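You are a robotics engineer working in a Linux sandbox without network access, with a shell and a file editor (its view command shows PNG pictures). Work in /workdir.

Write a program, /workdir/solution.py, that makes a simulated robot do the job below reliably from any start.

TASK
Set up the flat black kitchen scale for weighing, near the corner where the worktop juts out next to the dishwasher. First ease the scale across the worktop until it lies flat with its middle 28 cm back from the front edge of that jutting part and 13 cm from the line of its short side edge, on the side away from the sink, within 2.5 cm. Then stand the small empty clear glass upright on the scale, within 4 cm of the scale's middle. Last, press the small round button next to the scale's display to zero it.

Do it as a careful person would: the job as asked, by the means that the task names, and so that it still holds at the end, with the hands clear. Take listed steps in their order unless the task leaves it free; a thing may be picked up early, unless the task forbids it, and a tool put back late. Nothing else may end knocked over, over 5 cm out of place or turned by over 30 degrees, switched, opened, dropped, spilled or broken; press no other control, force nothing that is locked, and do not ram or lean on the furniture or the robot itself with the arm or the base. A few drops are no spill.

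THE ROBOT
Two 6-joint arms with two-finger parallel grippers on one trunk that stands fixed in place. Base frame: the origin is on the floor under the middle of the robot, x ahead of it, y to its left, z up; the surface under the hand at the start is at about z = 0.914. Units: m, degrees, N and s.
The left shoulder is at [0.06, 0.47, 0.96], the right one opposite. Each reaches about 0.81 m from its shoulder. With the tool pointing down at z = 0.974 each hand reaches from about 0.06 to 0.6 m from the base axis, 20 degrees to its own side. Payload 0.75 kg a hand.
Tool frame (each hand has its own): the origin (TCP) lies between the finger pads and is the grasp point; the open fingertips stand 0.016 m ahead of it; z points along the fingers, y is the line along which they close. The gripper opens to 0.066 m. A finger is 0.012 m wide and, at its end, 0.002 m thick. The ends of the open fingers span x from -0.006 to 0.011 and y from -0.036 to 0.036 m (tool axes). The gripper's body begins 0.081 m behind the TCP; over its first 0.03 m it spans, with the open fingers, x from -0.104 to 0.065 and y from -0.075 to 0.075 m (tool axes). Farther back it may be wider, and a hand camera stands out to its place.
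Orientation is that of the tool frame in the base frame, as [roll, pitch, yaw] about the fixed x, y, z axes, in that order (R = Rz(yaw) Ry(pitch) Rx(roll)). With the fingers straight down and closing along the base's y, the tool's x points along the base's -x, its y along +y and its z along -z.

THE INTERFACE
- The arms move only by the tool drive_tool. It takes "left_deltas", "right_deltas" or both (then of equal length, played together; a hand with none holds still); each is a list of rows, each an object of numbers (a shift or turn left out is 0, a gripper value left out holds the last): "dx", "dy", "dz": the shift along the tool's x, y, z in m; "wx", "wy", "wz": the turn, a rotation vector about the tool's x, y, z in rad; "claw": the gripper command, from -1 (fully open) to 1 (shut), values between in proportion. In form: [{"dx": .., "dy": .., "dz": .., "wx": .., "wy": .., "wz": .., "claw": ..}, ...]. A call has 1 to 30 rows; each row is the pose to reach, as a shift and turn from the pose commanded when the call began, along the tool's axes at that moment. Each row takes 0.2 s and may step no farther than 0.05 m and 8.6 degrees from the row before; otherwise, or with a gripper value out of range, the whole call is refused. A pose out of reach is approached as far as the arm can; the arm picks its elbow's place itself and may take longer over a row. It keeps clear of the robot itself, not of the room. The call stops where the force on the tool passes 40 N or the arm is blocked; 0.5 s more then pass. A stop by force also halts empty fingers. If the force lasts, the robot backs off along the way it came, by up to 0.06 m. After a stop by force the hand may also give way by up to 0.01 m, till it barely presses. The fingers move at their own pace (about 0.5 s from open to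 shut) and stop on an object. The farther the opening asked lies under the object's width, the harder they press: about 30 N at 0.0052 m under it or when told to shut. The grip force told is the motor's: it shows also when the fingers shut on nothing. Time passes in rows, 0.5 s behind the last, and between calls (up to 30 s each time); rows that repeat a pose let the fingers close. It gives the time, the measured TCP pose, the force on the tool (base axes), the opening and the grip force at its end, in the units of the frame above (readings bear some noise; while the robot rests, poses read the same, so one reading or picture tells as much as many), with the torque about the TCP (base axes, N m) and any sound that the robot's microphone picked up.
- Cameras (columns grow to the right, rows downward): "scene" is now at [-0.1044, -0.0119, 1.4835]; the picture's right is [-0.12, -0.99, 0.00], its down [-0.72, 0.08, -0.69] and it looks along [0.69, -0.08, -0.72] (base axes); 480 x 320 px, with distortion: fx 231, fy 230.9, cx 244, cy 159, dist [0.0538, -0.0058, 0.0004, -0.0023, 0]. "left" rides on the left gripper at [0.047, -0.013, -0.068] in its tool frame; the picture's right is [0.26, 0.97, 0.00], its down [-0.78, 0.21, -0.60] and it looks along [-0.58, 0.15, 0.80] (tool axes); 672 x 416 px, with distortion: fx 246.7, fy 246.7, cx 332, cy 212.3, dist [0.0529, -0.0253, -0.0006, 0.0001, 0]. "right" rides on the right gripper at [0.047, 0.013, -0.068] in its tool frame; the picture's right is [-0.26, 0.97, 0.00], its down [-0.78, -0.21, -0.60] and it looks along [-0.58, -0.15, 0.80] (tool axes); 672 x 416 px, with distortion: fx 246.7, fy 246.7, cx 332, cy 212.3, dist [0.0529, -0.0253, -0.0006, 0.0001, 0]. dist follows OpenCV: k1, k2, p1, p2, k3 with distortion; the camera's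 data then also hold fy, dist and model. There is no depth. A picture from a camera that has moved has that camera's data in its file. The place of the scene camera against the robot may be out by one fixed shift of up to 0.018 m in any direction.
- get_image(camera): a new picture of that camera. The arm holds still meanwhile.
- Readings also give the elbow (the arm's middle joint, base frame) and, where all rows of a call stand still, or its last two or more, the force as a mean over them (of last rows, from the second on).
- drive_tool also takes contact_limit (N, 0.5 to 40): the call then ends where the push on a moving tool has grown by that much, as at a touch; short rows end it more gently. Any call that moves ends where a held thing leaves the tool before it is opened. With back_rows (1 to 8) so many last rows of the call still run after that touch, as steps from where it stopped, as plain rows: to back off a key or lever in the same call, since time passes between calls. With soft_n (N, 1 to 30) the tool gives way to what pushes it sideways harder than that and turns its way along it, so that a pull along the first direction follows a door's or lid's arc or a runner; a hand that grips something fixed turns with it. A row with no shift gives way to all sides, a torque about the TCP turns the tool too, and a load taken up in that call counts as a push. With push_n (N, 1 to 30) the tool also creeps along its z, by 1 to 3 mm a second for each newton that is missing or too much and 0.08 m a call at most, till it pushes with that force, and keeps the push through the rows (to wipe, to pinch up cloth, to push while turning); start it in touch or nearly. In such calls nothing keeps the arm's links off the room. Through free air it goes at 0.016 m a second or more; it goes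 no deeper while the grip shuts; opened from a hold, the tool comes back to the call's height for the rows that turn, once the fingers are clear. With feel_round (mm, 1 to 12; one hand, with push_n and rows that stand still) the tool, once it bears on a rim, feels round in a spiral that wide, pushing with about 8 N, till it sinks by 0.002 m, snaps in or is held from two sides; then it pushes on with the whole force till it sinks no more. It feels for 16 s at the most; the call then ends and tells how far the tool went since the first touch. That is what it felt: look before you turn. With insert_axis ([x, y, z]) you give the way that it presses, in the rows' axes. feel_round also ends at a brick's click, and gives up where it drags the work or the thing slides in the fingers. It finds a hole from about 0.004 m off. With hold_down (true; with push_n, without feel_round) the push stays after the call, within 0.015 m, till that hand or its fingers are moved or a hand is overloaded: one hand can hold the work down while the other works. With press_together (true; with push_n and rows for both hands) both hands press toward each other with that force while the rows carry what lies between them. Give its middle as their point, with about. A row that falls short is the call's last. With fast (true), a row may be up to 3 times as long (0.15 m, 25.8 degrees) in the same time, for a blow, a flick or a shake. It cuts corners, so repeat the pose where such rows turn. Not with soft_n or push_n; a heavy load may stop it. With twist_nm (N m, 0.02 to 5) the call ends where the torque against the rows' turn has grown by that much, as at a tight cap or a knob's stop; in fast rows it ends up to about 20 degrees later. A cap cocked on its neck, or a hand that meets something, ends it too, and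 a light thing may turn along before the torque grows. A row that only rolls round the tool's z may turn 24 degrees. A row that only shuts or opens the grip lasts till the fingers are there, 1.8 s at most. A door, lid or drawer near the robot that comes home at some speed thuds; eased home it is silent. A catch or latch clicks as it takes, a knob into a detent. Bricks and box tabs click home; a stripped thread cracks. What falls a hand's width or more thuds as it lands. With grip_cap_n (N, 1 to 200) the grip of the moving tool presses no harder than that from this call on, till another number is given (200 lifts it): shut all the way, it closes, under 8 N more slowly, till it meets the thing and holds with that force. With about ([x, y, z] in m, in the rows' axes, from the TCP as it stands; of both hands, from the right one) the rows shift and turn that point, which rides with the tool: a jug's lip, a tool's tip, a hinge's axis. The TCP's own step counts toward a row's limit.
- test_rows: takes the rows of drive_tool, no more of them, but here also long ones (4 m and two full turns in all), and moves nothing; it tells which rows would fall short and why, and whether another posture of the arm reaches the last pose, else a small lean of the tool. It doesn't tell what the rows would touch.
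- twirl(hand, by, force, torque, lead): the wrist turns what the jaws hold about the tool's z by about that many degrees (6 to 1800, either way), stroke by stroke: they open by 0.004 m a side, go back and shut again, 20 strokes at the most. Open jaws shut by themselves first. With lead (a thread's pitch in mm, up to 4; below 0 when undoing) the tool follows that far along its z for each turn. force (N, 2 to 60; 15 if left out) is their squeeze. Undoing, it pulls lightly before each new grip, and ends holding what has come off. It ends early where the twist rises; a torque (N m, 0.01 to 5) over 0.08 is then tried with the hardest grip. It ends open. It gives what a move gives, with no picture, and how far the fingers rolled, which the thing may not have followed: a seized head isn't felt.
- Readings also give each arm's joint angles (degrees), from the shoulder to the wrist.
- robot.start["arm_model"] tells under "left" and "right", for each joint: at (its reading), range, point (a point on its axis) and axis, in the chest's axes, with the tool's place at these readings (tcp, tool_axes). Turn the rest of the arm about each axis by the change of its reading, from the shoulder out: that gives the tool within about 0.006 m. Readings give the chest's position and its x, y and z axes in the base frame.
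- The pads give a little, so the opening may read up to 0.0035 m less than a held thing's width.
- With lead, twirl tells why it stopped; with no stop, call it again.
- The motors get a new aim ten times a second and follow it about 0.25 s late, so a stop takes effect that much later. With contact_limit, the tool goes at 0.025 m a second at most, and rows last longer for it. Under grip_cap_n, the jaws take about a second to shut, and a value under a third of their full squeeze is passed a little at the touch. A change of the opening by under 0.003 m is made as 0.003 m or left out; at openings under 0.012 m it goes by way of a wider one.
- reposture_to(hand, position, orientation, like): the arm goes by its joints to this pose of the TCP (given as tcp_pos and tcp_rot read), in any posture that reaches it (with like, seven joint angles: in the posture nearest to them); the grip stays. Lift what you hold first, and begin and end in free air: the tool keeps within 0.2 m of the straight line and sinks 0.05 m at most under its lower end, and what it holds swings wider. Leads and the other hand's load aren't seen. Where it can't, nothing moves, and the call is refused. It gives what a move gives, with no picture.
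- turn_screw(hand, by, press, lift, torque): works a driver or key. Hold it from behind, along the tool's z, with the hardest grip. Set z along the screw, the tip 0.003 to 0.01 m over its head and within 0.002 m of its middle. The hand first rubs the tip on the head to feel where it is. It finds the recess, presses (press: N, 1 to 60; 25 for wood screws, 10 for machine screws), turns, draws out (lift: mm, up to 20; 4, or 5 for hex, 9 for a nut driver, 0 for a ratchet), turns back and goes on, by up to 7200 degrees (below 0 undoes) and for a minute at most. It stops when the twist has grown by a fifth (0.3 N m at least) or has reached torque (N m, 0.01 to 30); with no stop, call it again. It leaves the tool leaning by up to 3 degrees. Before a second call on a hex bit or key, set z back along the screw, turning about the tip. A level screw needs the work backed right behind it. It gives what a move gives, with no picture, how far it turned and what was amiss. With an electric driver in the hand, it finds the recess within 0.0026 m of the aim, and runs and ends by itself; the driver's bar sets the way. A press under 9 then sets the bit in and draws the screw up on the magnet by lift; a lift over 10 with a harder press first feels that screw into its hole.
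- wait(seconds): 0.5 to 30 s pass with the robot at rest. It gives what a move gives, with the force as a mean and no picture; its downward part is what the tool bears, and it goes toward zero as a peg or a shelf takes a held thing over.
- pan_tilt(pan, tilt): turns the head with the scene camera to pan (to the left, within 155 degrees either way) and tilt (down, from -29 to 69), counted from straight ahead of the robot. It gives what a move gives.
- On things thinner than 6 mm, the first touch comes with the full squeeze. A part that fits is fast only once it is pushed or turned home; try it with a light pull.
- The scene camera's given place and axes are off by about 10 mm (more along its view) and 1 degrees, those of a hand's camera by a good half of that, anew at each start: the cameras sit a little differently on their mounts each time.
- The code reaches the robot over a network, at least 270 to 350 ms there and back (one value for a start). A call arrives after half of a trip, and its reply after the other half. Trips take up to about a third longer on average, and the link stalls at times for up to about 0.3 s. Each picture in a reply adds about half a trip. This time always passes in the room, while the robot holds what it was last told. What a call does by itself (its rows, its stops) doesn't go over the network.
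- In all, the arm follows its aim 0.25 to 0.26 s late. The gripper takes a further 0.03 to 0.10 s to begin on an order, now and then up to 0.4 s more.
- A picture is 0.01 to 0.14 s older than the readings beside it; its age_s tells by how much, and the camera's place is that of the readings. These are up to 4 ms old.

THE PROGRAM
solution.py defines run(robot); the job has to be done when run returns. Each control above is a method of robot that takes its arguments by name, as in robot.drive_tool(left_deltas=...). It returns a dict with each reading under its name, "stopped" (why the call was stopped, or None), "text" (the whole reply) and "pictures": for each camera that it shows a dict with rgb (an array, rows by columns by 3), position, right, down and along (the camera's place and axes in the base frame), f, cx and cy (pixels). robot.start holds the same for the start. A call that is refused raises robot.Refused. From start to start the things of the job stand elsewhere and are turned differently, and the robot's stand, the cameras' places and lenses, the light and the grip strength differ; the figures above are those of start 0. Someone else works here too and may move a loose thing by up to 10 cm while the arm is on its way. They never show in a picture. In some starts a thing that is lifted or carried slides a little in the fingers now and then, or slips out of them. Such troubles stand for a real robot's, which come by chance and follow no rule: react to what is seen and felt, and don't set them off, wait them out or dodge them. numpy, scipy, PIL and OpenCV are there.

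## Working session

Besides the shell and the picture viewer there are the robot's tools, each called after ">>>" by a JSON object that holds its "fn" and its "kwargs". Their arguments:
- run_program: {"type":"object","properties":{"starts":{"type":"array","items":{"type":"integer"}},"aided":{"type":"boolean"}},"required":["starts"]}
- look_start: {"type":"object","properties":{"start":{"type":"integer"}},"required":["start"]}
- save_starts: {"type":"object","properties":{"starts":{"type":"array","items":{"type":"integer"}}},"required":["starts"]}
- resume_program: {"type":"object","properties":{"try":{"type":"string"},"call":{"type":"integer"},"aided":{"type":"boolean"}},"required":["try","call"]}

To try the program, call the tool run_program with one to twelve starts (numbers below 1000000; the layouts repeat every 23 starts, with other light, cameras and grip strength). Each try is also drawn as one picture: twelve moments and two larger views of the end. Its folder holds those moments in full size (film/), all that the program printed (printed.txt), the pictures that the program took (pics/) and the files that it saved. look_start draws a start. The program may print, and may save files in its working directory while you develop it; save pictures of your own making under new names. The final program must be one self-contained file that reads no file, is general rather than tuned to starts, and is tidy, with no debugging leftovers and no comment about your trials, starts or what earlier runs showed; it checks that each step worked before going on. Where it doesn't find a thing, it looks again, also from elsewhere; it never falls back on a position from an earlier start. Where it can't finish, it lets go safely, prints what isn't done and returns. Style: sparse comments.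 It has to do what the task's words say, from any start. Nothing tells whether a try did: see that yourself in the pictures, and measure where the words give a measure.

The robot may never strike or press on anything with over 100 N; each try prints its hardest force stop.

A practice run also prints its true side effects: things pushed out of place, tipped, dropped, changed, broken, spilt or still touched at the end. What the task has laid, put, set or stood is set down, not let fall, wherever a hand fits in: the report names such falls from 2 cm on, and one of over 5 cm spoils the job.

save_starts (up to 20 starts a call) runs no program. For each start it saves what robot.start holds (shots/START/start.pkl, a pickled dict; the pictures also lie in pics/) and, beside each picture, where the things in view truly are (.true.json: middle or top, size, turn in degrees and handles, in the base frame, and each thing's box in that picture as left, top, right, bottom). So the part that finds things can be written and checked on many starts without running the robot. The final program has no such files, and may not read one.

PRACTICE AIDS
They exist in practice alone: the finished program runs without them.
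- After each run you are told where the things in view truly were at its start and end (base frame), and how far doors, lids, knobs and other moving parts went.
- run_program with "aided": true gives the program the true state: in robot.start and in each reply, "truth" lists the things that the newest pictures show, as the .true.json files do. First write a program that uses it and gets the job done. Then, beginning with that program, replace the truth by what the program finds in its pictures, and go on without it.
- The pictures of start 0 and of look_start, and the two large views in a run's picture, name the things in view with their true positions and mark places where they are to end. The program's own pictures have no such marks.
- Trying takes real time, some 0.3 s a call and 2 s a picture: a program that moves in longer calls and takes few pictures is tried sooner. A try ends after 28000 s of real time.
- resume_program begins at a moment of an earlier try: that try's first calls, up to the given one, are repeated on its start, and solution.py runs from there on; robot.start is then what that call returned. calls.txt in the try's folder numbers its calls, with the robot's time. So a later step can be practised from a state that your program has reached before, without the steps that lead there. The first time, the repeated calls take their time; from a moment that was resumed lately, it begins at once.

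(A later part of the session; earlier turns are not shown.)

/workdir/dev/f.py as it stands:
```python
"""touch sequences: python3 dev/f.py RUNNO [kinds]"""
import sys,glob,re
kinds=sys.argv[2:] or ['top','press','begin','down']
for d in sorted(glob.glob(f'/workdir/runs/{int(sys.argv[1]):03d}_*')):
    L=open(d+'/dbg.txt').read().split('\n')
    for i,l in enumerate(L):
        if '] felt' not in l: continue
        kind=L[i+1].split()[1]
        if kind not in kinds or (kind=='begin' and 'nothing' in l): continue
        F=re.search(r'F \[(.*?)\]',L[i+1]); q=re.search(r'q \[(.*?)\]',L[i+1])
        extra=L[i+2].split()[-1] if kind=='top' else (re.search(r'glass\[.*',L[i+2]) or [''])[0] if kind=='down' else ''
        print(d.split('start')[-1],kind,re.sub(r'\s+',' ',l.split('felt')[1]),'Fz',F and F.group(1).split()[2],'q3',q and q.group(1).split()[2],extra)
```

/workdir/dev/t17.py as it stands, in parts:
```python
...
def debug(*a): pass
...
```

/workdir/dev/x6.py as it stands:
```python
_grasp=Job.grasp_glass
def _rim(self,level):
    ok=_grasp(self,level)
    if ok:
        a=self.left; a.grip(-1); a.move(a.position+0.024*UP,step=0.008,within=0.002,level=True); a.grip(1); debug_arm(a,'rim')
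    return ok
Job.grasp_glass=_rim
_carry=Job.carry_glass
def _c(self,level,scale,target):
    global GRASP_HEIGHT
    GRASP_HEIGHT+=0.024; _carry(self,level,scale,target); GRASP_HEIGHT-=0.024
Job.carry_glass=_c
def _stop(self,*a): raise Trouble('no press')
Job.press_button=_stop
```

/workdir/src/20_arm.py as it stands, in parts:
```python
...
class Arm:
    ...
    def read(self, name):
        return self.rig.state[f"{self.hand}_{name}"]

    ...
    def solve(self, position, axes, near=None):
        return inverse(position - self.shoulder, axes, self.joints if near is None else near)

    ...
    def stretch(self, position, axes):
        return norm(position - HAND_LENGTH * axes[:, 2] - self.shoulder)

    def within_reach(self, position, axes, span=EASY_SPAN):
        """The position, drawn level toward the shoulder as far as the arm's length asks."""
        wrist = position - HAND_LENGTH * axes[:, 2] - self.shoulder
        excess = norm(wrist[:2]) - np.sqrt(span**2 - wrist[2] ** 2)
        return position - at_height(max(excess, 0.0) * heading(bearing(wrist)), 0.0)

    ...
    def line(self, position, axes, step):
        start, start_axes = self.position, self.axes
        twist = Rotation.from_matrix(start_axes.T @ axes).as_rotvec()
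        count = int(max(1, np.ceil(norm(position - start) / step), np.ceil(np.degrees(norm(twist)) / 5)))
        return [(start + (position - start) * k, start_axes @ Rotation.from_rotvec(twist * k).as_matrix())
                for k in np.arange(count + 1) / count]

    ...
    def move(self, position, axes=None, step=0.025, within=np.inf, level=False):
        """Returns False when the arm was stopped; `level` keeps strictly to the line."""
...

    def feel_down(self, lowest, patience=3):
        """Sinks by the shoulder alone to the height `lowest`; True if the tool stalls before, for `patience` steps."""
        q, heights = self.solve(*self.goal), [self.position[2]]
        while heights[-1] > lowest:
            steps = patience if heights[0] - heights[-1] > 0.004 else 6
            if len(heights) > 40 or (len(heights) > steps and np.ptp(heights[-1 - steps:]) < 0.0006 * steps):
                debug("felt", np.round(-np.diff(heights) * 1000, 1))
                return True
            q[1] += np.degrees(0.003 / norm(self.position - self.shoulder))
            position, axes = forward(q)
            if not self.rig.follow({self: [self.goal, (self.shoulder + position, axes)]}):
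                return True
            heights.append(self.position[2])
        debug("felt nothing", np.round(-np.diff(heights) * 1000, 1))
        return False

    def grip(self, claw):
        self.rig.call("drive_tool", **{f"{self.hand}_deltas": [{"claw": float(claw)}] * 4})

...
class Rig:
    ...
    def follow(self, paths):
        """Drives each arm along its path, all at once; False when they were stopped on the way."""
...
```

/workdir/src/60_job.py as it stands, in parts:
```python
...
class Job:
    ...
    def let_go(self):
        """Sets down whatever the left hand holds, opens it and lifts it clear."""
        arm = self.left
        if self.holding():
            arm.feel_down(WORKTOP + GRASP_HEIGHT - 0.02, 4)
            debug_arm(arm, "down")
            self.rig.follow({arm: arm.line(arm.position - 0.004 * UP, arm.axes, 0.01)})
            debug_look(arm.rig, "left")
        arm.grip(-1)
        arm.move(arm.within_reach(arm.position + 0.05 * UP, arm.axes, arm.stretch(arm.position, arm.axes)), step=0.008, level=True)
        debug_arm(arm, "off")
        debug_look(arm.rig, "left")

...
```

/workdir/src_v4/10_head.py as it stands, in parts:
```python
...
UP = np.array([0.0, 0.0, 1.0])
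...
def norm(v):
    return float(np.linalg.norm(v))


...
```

>>> {"fn": "resume_program", "kwargs": {"try": "022_start28", "call": 76, "aided": true}}

```text
start 28: the program ran to its end; ended at 403 s after 122 calls; force stops 1, the hardest at 40 N; side effects: none; picture: runs/036_start28/film.png
truly, at the start (base frame, m): kitchen scale middle [0.459, -0.079, 0.923], turned -90.0 degrees; near end of the bench top [0.755, -0.045, 0.914], turned -90.0 degrees; juice glass middle [0.633, 0.206, 0.952], turned -122.0 degrees; kitchen scale tare button middle [0.373, -0.134, 0.933], slid to -0.0 (shut 0.0, open 0.002); dishwasher start button middle [0.477, 0.182, 0.808], slid to -0.0 (shut 0.0, open 0.003); dishwasher quick button middle [0.477, 0.24, 0.808], slid to -0.0 (shut 0.0, open 0.003); dishwasher power button middle [0.477, 0.298, 0.808], slid to -0.0 (shut 0.0, open 0.003)
truly, at the end (base frame, m): kitchen scale middle [0.608, -0.119, 0.923], turned -91.0 degrees; near end of the bench top [0.755, -0.045, 0.914], turned -90.0 degrees; juice glass middle [0.601, -0.111, 0.97], turned -174.0 degrees; salad spinner bowl middle [0.688, 0.442, 0.984], turned -90.0 degrees; salad spinner basket middle [0.688, 0.442, 0.977], turned -90.0 degrees; striped tea towel middle [0.578, 0.698, 0.929], its own corners [[0.607, 0.805, 0.843], [0.414, 0.665, 0.861], [0.611, 0.6, 0.921], [0.476, 0.711, 0.941]], 25% lying open; used cereal bowl middle [0.66, -0.6, 0.948], turned -90.0 degrees
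truly, parts that move: kitchen scale tare button slides from 0 (shut) to 2 (open) mm: -0 at the start, -0 to -0 on the way, -0 at the end; dishwasher start button slides from 0 (shut) to 3 (open) mm: -0 at the start, -0 to -0 on the way, -0 at the end; dishwasher quick button slides from 0 (shut) to 3 (open) mm: -0 at the start, -0 to -0 on the way, -0 at the end; dishwasher power button slides from 0 (shut) to 3 (open) mm: -0 at the start, -0 to -0 on the way, -0 at the end; spray trigger turns from 0 (shut) to 22 (open) degrees: -0 at the start, -0 to -0 on the way, -0 at the end; cutlery drawer slides from 0 (shut) to 590 (open) mm: 0 at the start, 0 to 0 on the way, 0 at the end; utensil drawer slides from 0 (shut) to 590 (open) mm: 0 at the start, 0 to 0 on the way, 0 at the end
Not done: no press
```

```bash
cd /workdir && for r in 34 35 36; do python3 dev/s.py $r; grep -A1 "] rim" runs/0${r}_*/dbg.txt | cut -c1-170;  grep -B4 -A5 "] down" runs/0${r}_*/dbg.txt | cut -c1-170; done
```

```text
034_start100 E(-7,1,0d) g0.53 w54 
   !@8 212.4 drive_tool stopped in row 2 (left hand): the held thing left the tool; the commanded pose is now the measured one
   W0 E(-7,1,0d) on(-86,-14)0.25 g0.54 w54 W57 un1.00 E(-7,1,0d) on(-14,-8)0.54
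[8] rim    t 210.3 [0.5232 0.2372 0.9882] e [ 0 -1  2] q [ -35    9  119  121   26 -134] F [0 0 0] w 0.057
[8]    ! 212.4 drive_tool stopped in row 2 (left hand): the held thing left the tool; the commanded pose is now the measured one
--
[18] rim    t 290.5 [0.5233 0.2537 0.9881] e [-1  1  2] q [ -33    8  120  122   26 -134] F [ 8 -4  0] w 0.057
[18] carry  t 292.9 [0.5225 0.2531 1.0025] e [-1 -1  0] q [ -33    6  119  117   24 -128] F [ 3 -1 -9] w 0.057
[18] carry  t 312.6 [ 0.5076 -0.1221  1.0202] e [ 0  1 -5] q [-54  47  48  12  18 -13] F [ 5 -5  5] w 0.057
[19]    TRUTH scene scale[ 0.506 -0.122  0.923]y-90t0 glass[ 0.494 -0.126  0.984]y173t2
[19] unmoved 0.996
[19] felt [1.1 1.2 1.8 5.1 2.3 1.1 1.6 0.1 0.2 0.1]
[19] down   t 323.5 [ 0.5082 -0.1244  1.0056] e [-1  0 11] q [-54  48  48  13  17 -15] F [-4  8  6] w 0.057
[20]    TRUTH left scale[ 0.506 -0.122  0.923]y-90t0 glass[ 0.494 -0.129  0.97 ]y173t1
[20] off    t 328.8 [ 0.5012 -0.1144  1.0422] e [ 1  0 -9] q [-54  44  49  12  21 -14] F [ 1  0 -8] w 0.066
[21]    TRUTH left scale[ 0.506 -0.122  0.923]y-90t0 glass[ 0.495 -0.129  0.97 ]y173t0
[22] scale error [-0.0066  0.0006] [ 0.5131 -0.1265] 0.16 -0.59 True
[23] close right 0.682 (array([ 0.5095, -0.1212]), 0.0041, array([ 1.3, -0.1, -3.1])) [ 0.0084 -0.0073  0.0052] 0.74
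035_start104 E(-4,-8,0d) g0.54 w54 W57 un0.99 E(-5,-8,0d) on(11,-3)0.52
[8] rim    t 117.7 [0.6166 0.1894 0.9869] e [ 1 -1  1] q [ -34   26   92   98   25 -110] F [ 3 -2  0] w 0.057
[8] carry  t 118.9 [0.6163 0.1899 0.9971] e [ 0  1 -4] q [ -34   26   90   93   25 -104] F [ 0  1 -9] w 0.057
[8] carry  t 146.7 [ 0.5593 -0.1169  1.0257] e [-1  0 -7] q [-51  58  25   8  28  -8] F [-20  26  -5] w 0.057
[9]    TRUTH scene scale[ 0.557 -0.114  0.923]y-90t0 glass[ 0.559 -0.109  0.976]y126t9
[9] unmoved 0.995
[9] felt [ 1.   2.6  0.2  0.3 -0.   0.1]
[9] down   t 153.3 [ 0.5609 -0.1182  1.0215] e [0 0 7] q [-50  59  26   8  26  -9] F [-10  13   2] w 0.057
[10]    TRUTH left scale[ 0.557 -0.114  0.923]y-90t0 glass[ 0.56  -0.111  0.982]y127t8
[10] off    t 158.9 [ 0.5512 -0.1098  1.0816] e [-1 -1 -2] q [-51  56  20   7  34  -7] F [  9 -14   4] w 0.066
[11]    TRUTH left scale[ 0.557 -0.114  0.923]y-90t0 glass[ 0.57  -0.114  0.97 ]y128t0
[12] scale error [-0.0047 -0.0085] [ 0.5543 -0.0933] 0.47 -0.204 True
[13] close right 0.659 (array([ 0.5585, -0.1104]), 0.0064, array([ 1.3, -0.6, -0.5])) [0.01   0.     0.0016] 0.71
036_start28 E(-6,-2,-0d) close0.50@2 g0.54 w55 W59 un0.99 E(-6,-2,0d) on(2,36)0.52 close0.48@14 w55 
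   !@19 336.3 drive_tool stopped in row 5 (left hand): the force on the tool passed its limit at 40 N (the readings are from after the stop); the commanded 
   W57 un0.97 E(-6,-3,0d) on(-5,10)0.48
[8] rim    t 180.1 [0.6281 0.204  0.9832] e [1 0 2] q [ -32   27   91   98   24 -109] F [ 1  0 -1] w 0.059
[8] carry  t 182.4 [0.6282 0.2031 0.9968] e [ 0 -1  0] q [ -32   26   90   94   24 -105] F [ 8 -4 -8] w 0.059
--
[19] rim    t 334.6 [ 0.6009 -0.0763  0.9916] e [ 1 -2  1] q [-51  66  17  39  37 -43] F [  6 -12   2] w 0.058
[19]    ! 336.3 drive_tool stopped in row 5 (left hand): the force on the tool passed its limit at 40 N (the readings are from after the stop); the commanded pose is now 
[8] carry  t 213.0 [ 0.6098 -0.0821  1.0215] e [ 0  1 -4] q [-46  60  25  11  22 -12] F [ 5 -6  4] w 0.059
[9]    TRUTH scene scale[ 0.608 -0.119  0.923]y-91t0 glass[ 0.61  -0.082  0.981]y-157t2
[9] unmoved 0.987
[9] felt [11.5 -0.1  0.1 -0.  -0.1]
[9] down   t 218.7 [ 0.6093 -0.0845  1.0101] e [-2 -1  0] q [-46  62  23   9  24 -10] F [-13  17   2] w 0.059
[10]    TRUTH left scale[ 0.608 -0.119  0.923]y-91t0 glass[ 0.608 -0.083  0.97 ]y-158t0
[10] off    t 224.0 [ 0.599  -0.0767  1.0572] e [-1 -1 -4] q [-46  56  25   8  28  -8] F [ 0  0 -8] w 0.066
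[12] scale error [-0.0063 -0.0023] [ 0.5901 -0.1166] 0.006 -0.381 True
[13] close right 0.864 (array([ 0.6099, -0.1145]), 0.0077, array([ 3.9,  1.6, -2.9])) [-0.0011  0.0016  0.0114] 0.818
[13] on scale [0.0016 0.036 ] 0.516
--
[19] carry  t 342.9 [ 0.5921 -0.1013  1.0353] e [ 1  1 10] q [-48  62  21   8  24  -8] F [-12  15   0] w 0.057
[20]    TRUTH scene scale[ 0.608 -0.119  0.923]y-91t0 glass[ 0.601 -0.11   1.012]y-174t6
[20] unmoved 0.974
[20] felt [ 7.8  6.  11.2 -4.3  3.4 10.7  1.5  2.   1.3 -1.8  0.7  2.2  0.8 -0.2  0.4 -0.1]
[20] down   t 360.6 [ 0.5928 -0.1039  0.9937] e [ 0  1 17] q [-48  63  24   9  22  -9] F [-17  21   2] w 0.057
[21]    TRUTH left scale[ 0.608 -0.119  0.923]y-91t0 glass[ 0.6   -0.111  0.97 ]y-174t1
[21] off    t 366.4 [ 0.5836 -0.0946  1.056 ] e [-1  1 12] q [-48  56  27   8  25  -8] F [-1  0 -9] w 0.066
[22]    TRUTH left scale[ 0.608 -0.119  0.923]y-91t0 glass[ 0.601 -0.111  0.97 ]y-174t0
[23] scale error [-0.0059 -0.003 ] [ 0.5883 -0.1149] 0.087 -0.528 True
[24] close right 0.864 (array([ 0.6098, -0.1142]), 0.0072, array([ 4. ,  1.6, -2.9])) [-0.0011  0.0016  0.0114] 0.818
```

```bash
cd /workdir && python3 - <<'EOF'
p='src/20_arm.py'
s=open(p).read()
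old=s[s.index("    def feel_down(self, lowest, patience=3):"):s.index("    def grip(self, claw):")]
new='''    def sink(self, depth, start=None):
        """Swings down, or up, by the shoulder alone: from where the tool is, or from the pose `start`."""
        position, axes = start or (self.position, self.axes)
        first = self.solve(position, axes)
        swing = np.degrees(depth / norm(position - self.shoulder)) * np.eye(6)[1]
        poses = map(forward, np.linspace(first, first + swing, 2 + int(abs(depth) / 0.008)))
        return self.rig.follow({self: [(self.shoulder + tcp, tool) for tcp, tool in poses]})

    def feel_down(self, lowest, patience=3):
        """Sinks to the height `lowest`; True if the tool stalls before, for `patience` steps."""
        heights = [self.position[2]]
        while heights[-1] > lowest:
            steps = patience if heights[0] - heights[-1] > 0.004 else 6
            if len(heights) > 40 or (len(heights) > steps and np.ptp(heights[-1 - steps:]) < 0.0006 * steps):
                debug("felt", np.round(-np.diff(heights) * 1000, 1))
                return True
            if not self.sink(0.003, self.goal):
                return True
            heights.append(self.position[2])
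        debug("felt nothing", np.round(-np.diff(heights) * 1000, 1))
        return False

'''
s=s.replace(old,new)
open(p,'w').write(s)
p='src/60_job.py'
s=open(p).read()
s=s.replace("            self.rig.follow({arm: arm.line(arm.position - 0.004 * UP, arm.axes, 0.01)})\n","            arm.sink(0.004)\n")
s=s.replace("        arm.move(arm.within_reach(arm.position + 0.05 * UP, arm.axes, arm.stretch(arm.position, arm.axes)), step=0.008, level=True)\n","        arm.sink(-0.055)\n")
open(p,'w').write(s)
EOF
sh dev/build.sh
```

```text
(no output)
```

>>> {"fn": "run_program", "kwargs": {"starts": [108,109,110,111,112,113,114,120], "aided": true}}

```text
start 108: the program ran to its end; ended at 291 s after 149 calls; force stops 0; side effects: none; picture: runs/037_start108/film.png
truly, at the start (base frame, m): kitchen scale middle [0.38, -0.073, 0.923], turned -90.0 degrees; near end of the bench top [0.705, -0.045, 0.914], turned -90.0 degrees; juice glass middle [0.626, 0.155, 0.952], turned -81.0 degrees; kitchen scale tare button middle [0.294, -0.128, 0.933], slid to -0.0 (shut 0.0, open 0.002); dishwasher start button middle [0.427, 0.182, 0.808], slid to -0.0 (shut 0.0, open 0.003); dishwasher quick button middle [0.427, 0.24, 0.808], slid to -0.0 (shut 0.0, open 0.003); dishwasher power button middle [0.427, 0.298, 0.808], slid to -0.0 (shut 0.0, open 0.003); used dinner plate middle [0.665, -0.36, 0.926], turned -90.0 degrees; cutlery drawer middle [0.576, -0.289, 0.751], slid to 0.0 (shut 0.0, open 0.59)
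truly, at the end (base frame, m): kitchen scale middle [0.557, -0.121, 0.923], turned -90.0 degrees; near end of the bench top [0.705, -0.045, 0.914], turned -90.0 degrees; juice glass middle [0.562, -0.117, 0.97], turned -118.0 degrees; salad spinner bowl middle [0.638, 0.442, 0.984], turned -90.0 degrees; salad spinner basket middle [0.638, 0.442, 0.977], turned -90.0 degrees; used cereal bowl middle [0.61, -0.6, 0.948], turned -90.0 degrees; striped tea towel middle [0.528, 0.698, 0.929], its own corners [[0.557, 0.805, 0.843], [0.364, 0.666, 0.861], [0.561, 0.6, 0.921], [0.426, 0.711, 0.941]], 25% lying open; used dinner plate middle [0.665, -0.36, 0.926], turned -90.0 degrees
truly, parts that move: kitchen scale tare button slides from 0 (shut) to 2 (open) mm: -0 at the start, -0 to 2 on the way, -0 at the end; dishwasher start button slides from 0 (shut) to 3 (open) mm: -0 at the start, -0 to -0 on the way, -0 at the end; dishwasher quick button slides from 0 (shut) to 3 (open) mm: -0 at the start, -0 to -0 on the way, -0 at the end; dishwasher power button slides from 0 (shut) to 3 (open) mm: -0 at the start, -0 to -0 on the way, -0 at the end; cutlery drawer slides from 0 (shut) to 590 (open) mm: 0 at the start, 0 to 0 on the way, 0 at the end; utensil drawer slides from 0 (shut) to 590 (open) mm: 0 at the start, 0 to 0 on the way, 0 at the end; spray trigger turns from 0 (shut) to 22 (open) degrees: -0 at the start, -0 to -0 on the way, -0 at the end
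Done: the scale lies at its place, the glass stands on it and the display reads zero.

start 109: the program ran to its end; ended at 299 s after 153 calls; force stops 0; side effects: none; picture: runs/037_start109/film.png
truly, at the start (base frame, m): kitchen scale middle [0.321, -0.122, 0.923], turned -90.0 degrees; near end of the bench top [0.655, -0.095, 0.914], turned -90.0 degrees; juice glass middle [0.563, 0.086, 0.952], turned 68.0 degrees; kitchen scale tare button middle [0.235, -0.177, 0.933], slid to -0.0 (shut 0.0, open 0.002); dishwasher start button middle [0.377, 0.132, 0.808], slid to -0.0 (shut 0.0, open 0.003); dishwasher quick button middle [0.377, 0.19, 0.808], slid to -0.0 (shut 0.0, open 0.003); dishwasher power button middle [0.377, 0.248, 0.808], slid to -0.0 (shut 0.0, open 0.003); used dinner plate middle [0.615, -0.41, 0.926], turned -90.0 degrees; spray trigger middle [0.715, 0.115, 1.144], turned to -0.0 degrees (shut 0.0, open 22.0)
truly, at the end (base frame, m): kitchen scale middle [0.502, -0.171, 0.923], turned -92.0 degrees; near end of the bench top [0.655, -0.095, 0.914], turned -90.0 degrees; juice glass middle [0.512, -0.161, 0.97], turned 23.0 degrees; salad spinner bowl middle [0.588, 0.392, 0.984], turned -90.0 degrees; salad spinner basket middle [0.588, 0.392, 0.977], turned -90.0 degrees; striped tea towel middle [0.478, 0.648, 0.929], its own corners [[0.507, 0.755, 0.843], [0.314, 0.616, 0.861], [0.511, 0.55, 0.921], [0.376, 0.661, 0.941]], 25% lying open; used dinner plate middle [0.615, -0.41, 0.926], turned -90.0 degrees; used cereal bowl middle [0.56, -0.65, 0.948], turned -90.0 degrees; frying pan middle [0.699, 0.47, 0.986], turned 77.0 degrees; printed drying mat middle [0.666, 0.453, 0.917], turned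 -90.0 degrees
truly, parts that move: kitchen scale tare button slides from 0 (shut) to 2 (open) mm: -0 at the start, -0 to 2 on the way, -0 at the end; dishwasher start button slides from 0 (shut) to 3 (open) mm: -0 at the start, -0 to -0 on the way, -0 at the end; dishwasher quick button slides from 0 (shut) to 3 (open) mm: -0 at the start, -0 to -0 on the way, -0 at the end; dishwasher power button slides from 0 (shut) to 3 (open) mm: -0 at the start, -0 to -0 on the way, -0 at the end; spray trigger turns from 0 (shut) to 22 (open) degrees: -0 at the start, -0 to -0 on the way, -0 at the end; cutlery drawer slides from 0 (shut) to 590 (open) mm: 0 at the start, 0 to 0 on the way, 0 at the end; utensil drawer slides from 0 (shut) to 590 (open) mm: 0 at the start, 0 to 0 on the way, 0 at the end
Done: the scale lies at its place, the glass stands on it and the display reads zero.

start 110: the program ran to its end; ended at 319 s after 184 calls; force stops 0; side effects: none; picture: runs/037_start110/film.png
truly, at the start (base frame, m): kitchen scale middle [0.325, -0.061, 0.923], turned -90.0 degrees; near end of the bench top [0.655, -0.045, 0.914], turned -90.0 degrees; juice glass middle [0.504, 0.153, 0.952], turned -134.0 degrees; kitchen scale tare button middle [0.239, -0.116, 0.933], slid to -0.0 (shut 0.0, open 0.002); dishwasher start button middle [0.377, 0.182, 0.808], slid to -0.0 (shut 0.0, open 0.003); dishwasher quick button middle [0.377, 0.24, 0.808], slid to -0.0 (shut 0.0, open 0.003); dishwasher power button middle [0.377, 0.298, 0.808], slid to -0.0 (shut 0.0, open 0.003); used dinner plate middle [0.615, -0.36, 0.926], turned -90.0 degrees
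truly, at the end (base frame, m): kitchen scale middle [0.506, -0.117, 0.923], turned -90.0 degrees; near end of the bench top [0.655, -0.045, 0.914], turned -90.0 degrees; juice glass middle [0.507, -0.112, 0.97], turned -167.0 degrees; salad spinner bowl middle [0.588, 0.442, 0.984], turned -90.0 degrees; salad spinner basket middle [0.588, 0.442, 0.977], turned -90.0 degrees; used cereal bowl middle [0.56, -0.6, 0.948], turned -90.0 degrees; striped tea towel middle [0.478, 0.698, 0.929], its own corners [[0.507, 0.805, 0.843], [0.314, 0.666, 0.861], [0.511, 0.6, 0.921], [0.376, 0.711, 0.941]], 25% lying open; used dinner plate middle [0.615, -0.36, 0.926], turned -90.0 degrees; frying pan middle [0.699, 0.52, 0.986], turned 77.0 degrees; printed drying mat middle [0.666, 0.503, 0.917], turned -90.0 degrees; used coffee mug middle [0.54, -0.76, 0.961], turned -130.0 degrees
truly, parts that move: kitchen scale tare button slides from 0 (shut) to 2 (open) mm: -0 at the start, -0 to 2 on the way, -0 at the end; dishwasher start button slides from 0 (shut) to 3 (open) mm: -0 at the start, -0 to -0 on the way, -0 at the end; dishwasher quick button slides from 0 (shut) to 3 (open) mm: -0 at the start, -0 to -0 on the way, -0 at the end; dishwasher power button slides from 0 (shut) to 3 (open) mm: -0 at the start, -0 to -0 on the way, -0 at the end; cutlery drawer slides from 0 (shut) to 590 (open) mm: 0 at the start, 0 to 0 on the way, 0 at the end; spray trigger turns from 0 (shut) to 22 (open) degrees: -0 at the start, -0 to -0 on the way, -0 at the end; utensil drawer slides from 0 (shut) to 590 (open) mm: 0 at the start, 0 to 0 on the way, 0 at the end
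Done: the scale lies at its place, the glass stands on it and the display reads zero.

start 111: the program ran to its end; ended at 271 s after 142 calls; force stops 0; side effects: none; picture: runs/037_start111/film.png
truly, at the start (base frame, m): kitchen scale middle [0.397, -0.117, 0.923], turned -90.0 degrees; near end of the bench top [0.655, -0.045, 0.914], turned -90.0 degrees; juice glass middle [0.524, 0.133, 0.952], turned -44.0 degrees; kitchen scale tare button middle [0.311, -0.172, 0.933], slid to -0.0 (shut 0.0, open 0.002); dishwasher start button middle [0.377, 0.182, 0.808], slid to -0.0 (shut 0.0, open 0.003); dishwasher quick button middle [0.377, 0.24, 0.808], slid to -0.0 (shut 0.0, open 0.003); dishwasher power button middle [0.377, 0.298, 0.808], slid to -0.0 (shut 0.0, open 0.003); used dinner plate middle [0.615, -0.36, 0.926], turned -90.0 degrees; cutlery drawer middle [0.526, -0.289, 0.751], slid to 0.0 (shut 0.0, open 0.59); spray trigger middle [0.715, 0.165, 1.144], turned to -0.0 degrees (shut 0.0, open 22.0)
truly, at the end (base frame, m): kitchen scale middle [0.506, -0.127, 0.923], turned -92.0 degrees; near end of the bench top [0.655, -0.045, 0.914], turned -90.0 degrees; juice glass middle [0.519, -0.127, 0.97], turned -82.0 degrees; salad spinner bowl middle [0.588, 0.442, 0.984], turned -90.0 degrees; salad spinner basket middle [0.588, 0.442, 0.977], turned -90.0 degrees; used cereal bowl middle [0.56, -0.6, 0.948], turned -90.0 degrees; striped tea towel middle [0.478, 0.698, 0.929], its own corners [[0.507, 0.805, 0.843], [0.314, 0.666, 0.861], [0.511, 0.6, 0.921], [0.376, 0.711, 0.941]], 25% lying open; used dinner plate middle [0.615, -0.36, 0.926], turned -90.0 degrees; frying pan middle [0.699, 0.52, 0.986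], turned 77.0 degrees; printed drying mat middle [0.666, 0.503, 0.917], turned -90.0 degrees; used coffee mug middle [0.54, -0.76, 0.961], turned -130.0 degrees
truly, parts that move: kitchen scale tare button slides from 0 (shut) to 2 (open) mm: -0 at the start, -0 to 2 on the way, -0 at the end; dishwasher start button slides from 0 (shut) to 3 (open) mm: -0 at the start, -0 to -0 on the way, -0 at the end; dishwasher quick button slides from 0 (shut) to 3 (open) mm: -0 at the start, -0 to -0 on the way, -0 at the end; dishwasher power button slides from 0 (shut) to 3 (open) mm: -0 at the start, -0 to -0 on the way, -0 at the end; cutlery drawer slides from 0 (shut) to 590 (open) mm: 0 at the start, 0 to 0 on the way, 0 at the end; spray trigger turns from 0 (shut) to 22 (open) degrees: -0 at the start, -0 to -0 on the way, -0 at the end; utensil drawer slides from 0 (shut) to 590 (open) mm: 0 at the start, 0 to 0 on the way, 0 at the end
Done: the scale lies at its place, the glass stands on it and the display reads zero.

start 112: the program ran to its end; ended at 317 s after 188 calls; force stops 0; side effects: none; picture: runs/037_start112/film.png
truly, at the start (base frame, m): kitchen scale middle [0.347, -0.187, 0.923], turned -90.0 degrees; near end of the bench top [0.655, -0.045, 0.914], turned -90.0 degrees; juice glass middle [0.541, 0.15, 0.952], turned 16.0 degrees; kitchen scale tare button middle [0.261, -0.242, 0.933], slid to -0.0 (shut 0.0, open 0.002); dishwasher start button middle [0.377, 0.182, 0.808], slid to -0.0 (shut 0.0, open 0.003); used dinner plate middle [0.615, -0.36, 0.926], turned -90.0 degrees; dishwasher quick button middle [0.377, 0.24, 0.808], slid to -0.0 (shut 0.0, open 0.003); cutlery drawer middle [0.526, -0.289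, 0.751], slid to 0.0 (shut 0.0, open 0.59); dishwasher power button middle [0.377, 0.298, 0.808], slid to -0.0 (shut 0.0, open 0.003); used cereal bowl middle [0.56, -0.6, 0.948], turned -90.0 degrees
truly, at the end (base frame, m): kitchen scale middle [0.503, -0.126, 0.923], turned -91.0 degrees; near end of the bench top [0.655, -0.045, 0.914], turned -90.0 degrees; juice glass middle [0.497, -0.129, 0.97], turned -17.0 degrees; kitchen scale tare button middle [0.416, -0.18, 0.933], slid to -0.0 (shut 0.0, open 0.002); salad spinner bowl middle [0.588, 0.442, 0.984], turned -90.0 degrees; salad spinner basket middle [0.588, 0.442, 0.977], turned -90.0 degrees; used cereal bowl middle [0.56, -0.6, 0.948], turned -90.0 degrees; striped tea towel middle [0.478, 0.698, 0.929], its own corners [[0.507, 0.805, 0.843], [0.314, 0.666, 0.861], [0.511, 0.6, 0.921], [0.376, 0.711, 0.941]], 25% lying open; dishwasher power button middle [0.377, 0.298, 0.808], slid to -0.0 (shut 0.0, open 0.003); used dinner plate middle [0.615, -0.36, 0.926], turned -90.0 degrees; frying pan middle [0.699, 0.52, 0.986], turned 77.0 degrees; printed drying mat middle [0.666, 0.503, 0.917], turned -90.0 degrees; used coffee mug middle [0.54, -0.76, 0.961], turned -130.0 degrees
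truly, parts that move: kitchen scale tare button slides from 0 (shut) to 2 (open) mm: -0 at the start, -0 to 2 on the way, -0 at the end; dishwasher start button slides from 0 (shut) to 3 (open) mm: -0 at the start, -0 to -0 on the way, -0 at the end; dishwasher quick button slides from 0 (shut) to 3 (open) mm: -0 at the start, -0 to -0 on the way, -0 at the end; cutlery drawer slides from 0 (shut) to 590 (open) mm: 0 at the start, 0 to 0 on the way, 0 at the end; dishwasher power button slides from 0 (shut) to 3 (open) mm: -0 at the start, -0 to -0 on the way, -0 at the end; utensil drawer slides from 0 (shut) to 590 (open) mm: 0 at the start, 0 to 0 on the way, 0 at the end; spray trigger turns from 0 (shut) to 22 (open) degrees: -0 at the start, -0 to -0 on the way, -0 at the end
Done: the scale lies at its place, the glass stands on it and the display reads zero.

start 113: the program ran to its end; ended at 292 s after 145 calls; force stops 1, the hardest at 40 N; side effects: none; picture: runs/037_start113/film.png
truly, at the start (base frame, m): kitchen scale middle [0.372, -0.164, 0.923], turned -90.0 degrees; near end of the bench top [0.655, -0.095, 0.914], turned -90.0 degrees; juice glass middle [0.507, 0.18, 0.952], turned 173.0 degrees; kitchen scale tare button middle [0.286, -0.219, 0.933], slid to -0.0 (shut 0.0, open 0.002); dishwasher start button middle [0.377, 0.132, 0.808], slid to -0.0 (shut 0.0, open 0.003); dishwasher quick button middle [0.377, 0.19, 0.808], slid to -0.0 (shut 0.0, open 0.003); used dinner plate middle [0.615, -0.41, 0.926], turned -90.0 degrees; dishwasher power button middle [0.377, 0.248, 0.808], slid to -0.0 (shut 0.0, open 0.003); cutlery drawer middle [0.526, -0.339, 0.751], slid to 0.0 (shut 0.0, open 0.59);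 used cereal bowl middle [0.56, -0.65, 0.948], turned -90.0 degrees
truly, at the end (base frame, m): kitchen scale middle [0.504, -0.168, 0.923], turned -90.0 degrees; near end of the bench top [0.655, -0.095, 0.914], turned -90.0 degrees; juice glass middle [0.506, -0.165, 0.97], turned 127.0 degrees; kitchen scale tare button middle [0.417, -0.223, 0.933], slid to -0.0 (shut 0.0, open 0.002); salad spinner bowl middle [0.588, 0.392, 0.984], turned -90.0 degrees; salad spinner basket middle [0.588, 0.392, 0.977], turned -90.0 degrees; striped tea towel middle [0.478, 0.648, 0.929], its own corners [[0.507, 0.755, 0.843], [0.314, 0.616, 0.861], [0.511, 0.55, 0.921], [0.376, 0.661, 0.941]], 25% lying open; used dinner plate middle [0.615, -0.41, 0.926], turned -90.0 degrees; used cereal bowl middle [0.56, -0.65, 0.948], turned -90.0 degrees; dishwasher power button middle [0.377, 0.248, 0.808], slid to -0.0 (shut 0.0, open 0.003); frying pan middle [0.699, 0.47, 0.986], turned 77.0 degrees; printed drying mat middle [0.666, 0.453, 0.917], turned -90.0 degrees; dishwasher quick button middle [0.377, 0.19, 0.808], slid to -0.0 (shut 0.0, open 0.003)
truly, parts that move: kitchen scale tare button slides from 0 (shut) to 2 (open) mm: -0 at the start, -0 to 2 on the way, -0 at the end; dishwasher start button slides from 0 (shut) to 3 (open) mm: -0 at the start, -0 to -0 on the way, -0 at the end; dishwasher quick button slides from 0 (shut) to 3 (open) mm: -0 at the start, -0 to -0 on the way, -0 at the end; dishwasher power button slides from 0 (shut) to 3 (open) mm: -0 at the start, -0 to -0 on the way, -0 at the end; cutlery drawer slides from 0 (shut) to 590 (open) mm: 0 at the start, 0 to 0 on the way, 0 at the end; spray trigger turns from 0 (shut) to 22 (open) degrees: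 -0 at the start, -0 to -0 on the way, -0 at the end; utensil drawer slides from 0 (shut) to 590 (open) mm: 0 at the start, 0 to 0 on the way, 0 at the end
Done: the scale lies at its place, the glass stands on it and the display reads zero.

start 114: the program ran to its end; ended at 246 s after 128 calls; force stops 0; side effects: none; picture: runs/037_start114/film.png
truly, at the start (base frame, m): kitchen scale middle [0.365, -0.148, 0.923], turned -90.0 degrees; near end of the bench top [0.655, -0.095, 0.914], turned -90.0 degrees; juice glass middle [0.538, 0.087, 0.952], turned -86.0 degrees; kitchen scale tare button middle [0.279, -0.203, 0.933], slid to -0.0 (shut 0.0, open 0.002); dishwasher start button middle [0.377, 0.132, 0.808], slid to -0.0 (shut 0.0, open 0.003); used dinner plate middle [0.615, -0.41, 0.926], turned -90.0 degrees; dishwasher quick button middle [0.377, 0.19, 0.808], slid to -0.0 (shut 0.0, open 0.003); dishwasher power button middle [0.377, 0.248, 0.808], slid to -0.0 (shut 0.0, open 0.003); used cereal bowl middle [0.56, -0.65, 0.948], turned -90.0 degrees; cutlery drawer middle [0.526, -0.339, 0.751], slid to 0.0 (shut 0.0, open 0.59); spray trigger middle [0.715, 0.115, 1.144], turned to -0.0 degrees (shut 0.0, open 22.0)
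truly, at the end (base frame, m): kitchen scale middle [0.499, -0.168, 0.923], turned -91.0 degrees; near end of the bench top [0.655, -0.095, 0.914], turned -90.0 degrees; juice glass middle [0.495, -0.168, 0.97], turned -104.0 degrees; kitchen scale tare button middle [0.412, -0.222, 0.933], slid to -0.0 (shut 0.0, open 0.002); salad spinner bowl middle [0.588, 0.392, 0.984], turned -90.0 degrees; salad spinner basket middle [0.588, 0.392, 0.977], turned -90.0 degrees; striped tea towel middle [0.478, 0.648, 0.929], its own corners [[0.507, 0.755, 0.843], [0.314, 0.616, 0.861], [0.511, 0.55, 0.921], [0.376, 0.661, 0.941]], 25% lying open; used dinner plate middle [0.615, -0.41, 0.926], turned -90.0 degrees; used cereal bowl middle [0.56, -0.65, 0.948], turned -90.0 degrees; dishwasher power button middle [0.377, 0.248, 0.808], slid to -0.0 (shut 0.0, open 0.003); frying pan middle [0.699, 0.47, 0.986], turned 77.0 degrees; printed drying mat middle [0.666, 0.453, 0.917], turned -90.0 degrees; dishwasher quick button middle [0.377, 0.19, 0.808], slid to -0.0 (shut 0.0, open 0.003)
truly, parts that move: kitchen scale tare button slides from 0 (shut) to 2 (open) mm: -0 at the start, -0 to 2 on the way, -0 at the end; dishwasher start button slides from 0 (shut) to 3 (open) mm: -0 at the start, -0 to -0 on the way, -0 at the end; dishwasher quick button slides from 0 (shut) to 3 (open) mm: -0 at the start, -0 to -0 on the way, -0 at the end; dishwasher power button slides from 0 (shut) to 3 (open) mm: -0 at the start, -0 to -0 on the way, -0 at the end; cutlery drawer slides from 0 (shut) to 590 (open) mm: 0 at the start, 0 to 0 on the way, 0 at the end; spray trigger turns from 0 (shut) to 22 (open) degrees: -0 at the start, -0 to -0 on the way, -0 at the end; utensil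 drawer slides from 0 (shut) to 590 (open) mm: 0 at the start, 0 to 0 on the way, 0 at the end
Done: the scale lies at its place, the glass stands on it and the display reads zero.

start 120: the program ran to its end; ended at 341 s after 193 calls; force stops 0; side effects: none; picture: runs/037_start120/film.png
truly, at the start (base frame, m): kitchen scale middle [0.459, -0.079, 0.923], turned -90.0 degrees; near end of the bench top [0.755, -0.045, 0.914], turned -90.0 degrees; juice glass middle [0.633, 0.206, 0.952], turned -122.0 degrees; kitchen scale tare button middle [0.373, -0.134, 0.933], slid to -0.0 (shut 0.0, open 0.002); dishwasher start button middle [0.477, 0.182, 0.808], slid to -0.0 (shut 0.0, open 0.003); dishwasher quick button middle [0.477, 0.24, 0.808], slid to -0.0 (shut 0.0, open 0.003); dishwasher power button middle [0.477, 0.298, 0.808], slid to -0.0 (shut 0.0, open 0.003)
truly, at the end (base frame, m): kitchen scale middle [0.604, -0.13, 0.923], turned -91.0 degrees; near end of the bench top [0.755, -0.045, 0.914], turned -90.0 degrees; juice glass middle [0.588, -0.105, 0.97], turned -151.0 degrees; salad spinner bowl middle [0.688, 0.442, 0.984], turned -90.0 degrees; salad spinner basket middle [0.688, 0.442, 0.977], turned -90.0 degrees; striped tea towel middle [0.578, 0.698, 0.929], its own corners [[0.607, 0.805, 0.843], [0.414, 0.665, 0.861], [0.611, 0.6, 0.921], [0.476, 0.711, 0.941]], 25% lying open; used cereal bowl middle [0.66, -0.6, 0.948], turned -90.0 degrees
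truly, parts that move: kitchen scale tare button slides from 0 (shut) to 2 (open) mm: -0 at the start, -0 to 2 on the way, -0 at the end; dishwasher start button slides from 0 (shut) to 3 (open) mm: -0 at the start, -0 to -0 on the way, -0 at the end; dishwasher quick button slides from 0 (shut) to 3 (open) mm: -0 at the start, -0 to -0 on the way, -0 at the end; dishwasher power button slides from 0 (shut) to 3 (open) mm: -0 at the start, -0 to -0 on the way, -0 at the end; spray trigger turns from 0 (shut) to 22 (open) degrees: -0 at the start, -0 to -0 on the way, -0 at the end; cutlery drawer slides from 0 (shut) to 590 (open) mm: 0 at the start, 0 to 0 on the way, 0 at the end; utensil drawer slides from 0 (shut) to 590 (open) mm: 0 at the start, 0 to 0 on the way, 0 at the end
Done: the scale lies at its place, the glass stands on it and the display reads zero.
```

```bash
cd /workdir; python3 dev/s.py 37; python3 dev/f.py 37 down; grep -h -A1 "] off" runs/037_*/dbg.txt | cut -c1-150
```

```text
037_start108 E(172,-37,-0d) Rt12 st6 ok E(67,-16,1d) Rt12 st13 ok E(-6,-2,0d) g0.53 w54 un0.99 on(4,2)0.51 on(8,4)0.36 on(10,4)0.35 click E(-5,-2,0d) on(4,2)0.51 ink29
037_start109 E(179,-37,1d) close0.52@2 Rt12 st13 ok E(65,-11,-1d) Rt12 st4 ok E(3,2,-2d) g0.55 w57 un0.99 on(10,10)0.47 on(14,12)0.35 btn0.67@21 on(14,14)0.36 click E(3,3,-2d) on(10,10)0.48 ink29
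037_start110 E(176,-40,1d) close0.57@2 Rt12 st4 ok E(67,-24,-0d) Rt12 st4 ok E(36,-9,-3d) Rt12 st13 ok E(-3,-3,1d) g0.50 servo0.35@13 servo0.35@14 w55 un0.99 E(-2,-3,1d) on(2,4)0.48 on(2,4)0.36 btn0.67@24 on(7,6)0.35 click E(-2,-4,1d) on(2,4)0.47 ink30
037_start111 E(105,-4,-0d) Rt12 st9 ok E(34,4,-2d) Rt12 st14 ok E(-2,4,-2d) g0.55 w54 un0.98 on(12,0)0.47 on(8,0)0.36 on(8,0)0.36 click E(-2,5,-2d) on(12,0)0.47 ink30
037_start112 E(150,69,0d) Rt12 st9 ok E(152,-5,-1d) Rt12 st0 ok E(55,5,-1d) Rt12 st9 ok E(-3,6,-1d) g0.56 w54 un0.99 on(-6,-4)0.48 on(-2,-1)0.37 on(-10,-2)0.36 click E(-2,6,-1d) on(-6,-2)0.47 ink29
037_start113 E(130,-6,-0d) Rt12 st9 ok E(50,-5,1d) close0.57@5 Rt12 st8 ok E(-4,-4,0d) g0.60 w55 W53 un0.97 
   !@17 215.7 drive_tool stopped in row 14 (left hand): the force on the tool passed its limit at 40 N (the readings are from after the stop); the commanded
   E(-3,-4,0d) on(4,4)0.54 on(4,4)0.38 btn0.67@21 on(-7,2)0.40 click E(-3,-4,-0d) on(6,4)0.53 ink30
037_start114 E(137,-22,2d) Rt12 st49 ABORT@3 E(82,-5,1d) Rt12 st18 ok E(3,-1,1d) g0.56 w55 W53 un0.98 E(2,-2,1d) on(-6,-2)0.53 on(1,-2)0.40 on(0,0)0.37 click E(3,-2,1d) on(-3,-1)0.51 ink30
037_start120 E(143,-37,1d) Lt45 st17 ok E(142,1,-1d) Rt12 st0 ok E(61,6,-1d) Rt15 st16 ok E(3,7,0d) g0.58 w55 un0.95 on(-18,24)0.52 on(-26,22)0.32 on(-11,26)0.32 click E(2,7,0d) close0.48@26 on(-6,30)0.46 ink37
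108 down  [15.1 -0.8 1.5 3.2 5.8 1. 1.5 1.7 -0. -0. 0.1] Fz 9 q3 30 glass[ 0.56  -0.117  0.97 ]y-118t2
109 down  [ 0.3 5. 1.6 7.2 0.3 1.6 3.1 2. -0.1 -0. 0.1] Fz 7 q3 31 glass[ 0.511 -0.157  0.972]y23t7
110 down  [ 1.7 2.6 2.1 4.2 3. 5.9 2.5 -0. -0.1 0.1 0.1] Fz 4 q3 52 glass[ 0.507 -0.112  0.97 ]y-167t0
111 down  [ 3. -0.1 4.5 -0.1 4. 0.7 0.2 -0. 0.2] Fz 2 q3 41 glass[ 0.521 -0.127  0.971]y-81t3
112 down  [ 6.5 3.1 -0.4 5.9 1.8 5. 0.7 -0.1 0.1 0.2] Fz 7 q3 50 glass[ 0.497 -0.129  0.97 ]y-17t1
113 down  [ 7.6 2.1 2.7 8.1 4.2 0.1 -0.5 0.3 -0.2] Fz 4 q3 22 glass[ 0.507 -0.167  0.97 ]y127t1
114 down  [ 2.2 -0.6 6.3 1.9 2. 5. -0.5 2.6 -0. 0.1 -0. -0. ] Fz 4 q3 32 glass[ 0.492 -0.17   0.972]y-107t6
120 down  [12.5 2.3 1. -0.2 -0. 0.4] Fz 3 q3 22 glass[ 0.588 -0.107  0.971]y-154t4
[16] off    t 209.8 [ 0.5606 -0.1209  1.0346] e [0 1 3] q [-51  57  29  12  21 -12] F [ 15 -20  -3] w 0.066
[17]    TRUTH left scale[ 0.557 -0.121  0.923]y-90t0 glass[ 0.562 -0.117  0.97 ]y-118t0
--
[16] off    t 218.8 [ 0.505  -0.1625  1.0278] e [ 0  0 -4] q [-56  56  32  12  20 -12] F [ 13 -23  -2] w 0.066
[17]    TRUTH left scale[ 0.502 -0.171  0.923]y-92t0 glass[ 0.512 -0.161  0.97 ]y23t0
--
[19] off    t 255.7 [ 0.5143 -0.1141  1.0263] e [ 0 -1 -6] q [-53  45  52  18  12 -20] F [ 15 -23  -2] w 0.066
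[21] scale error [-0.0019 -0.0034] [ 0.4945 -0.1113] 1.156 0.548 True
--
[16] off    t 188.4 [ 0.5088 -0.1408  1.0278] e [ 0 -1 -9] q [-55  50  42  14  17 -14] F [ 0  0 -8] w 0.066
[17]    TRUTH left scale[ 0.506 -0.127  0.923]y-92t0 glass[ 0.519 -0.127  0.97 ]y-82t0
--
[19] off    t 237.0 [ 0.5085 -0.1245  1.0304] e [ 0  0 -4] q [-54  46  50  13  14 -14] F [ 10 -17  -3] w 0.066
[20]    TRUTH left scale[ 0.503 -0.126  0.923]y-91t0 glass[ 0.497 -0.129  0.97 ]y-17t0
--
[16] off    t 211.5 [ 0.5029 -0.1755  1.0175] e [  1  -1 -12] q [-57  62  22  11  23 -11] F [ 0  0 -8] w 0.066
[17]    TRUTH left scale[ 0.504 -0.168  0.923]y-90t0 glass[ 0.506 -0.165  0.97 ]y127t0
--
[16] off    t 172.6 [ 0.5068 -0.162   1.0159] e [ 1 -1 -6] q [-56  58  30  10  21 -12] F [-2  3 -9] w 0.066
[17]    TRUTH left scale[ 0.499 -0.168  0.923]y-91t0 glass[ 0.495 -0.168  0.97 ]y-104t0
--
[19] off    t 251.4 [ 0.5867 -0.1093  1.0234] e [-1 -1  0] q [-49  62  22  11  23 -11] F [ 19 -26  -2] w 0.066
[20]    TRUTH left scale[ 0.604 -0.13   0.923]y-91t0 glass[ 0.588 -0.105  0.97 ]y-151t0
```

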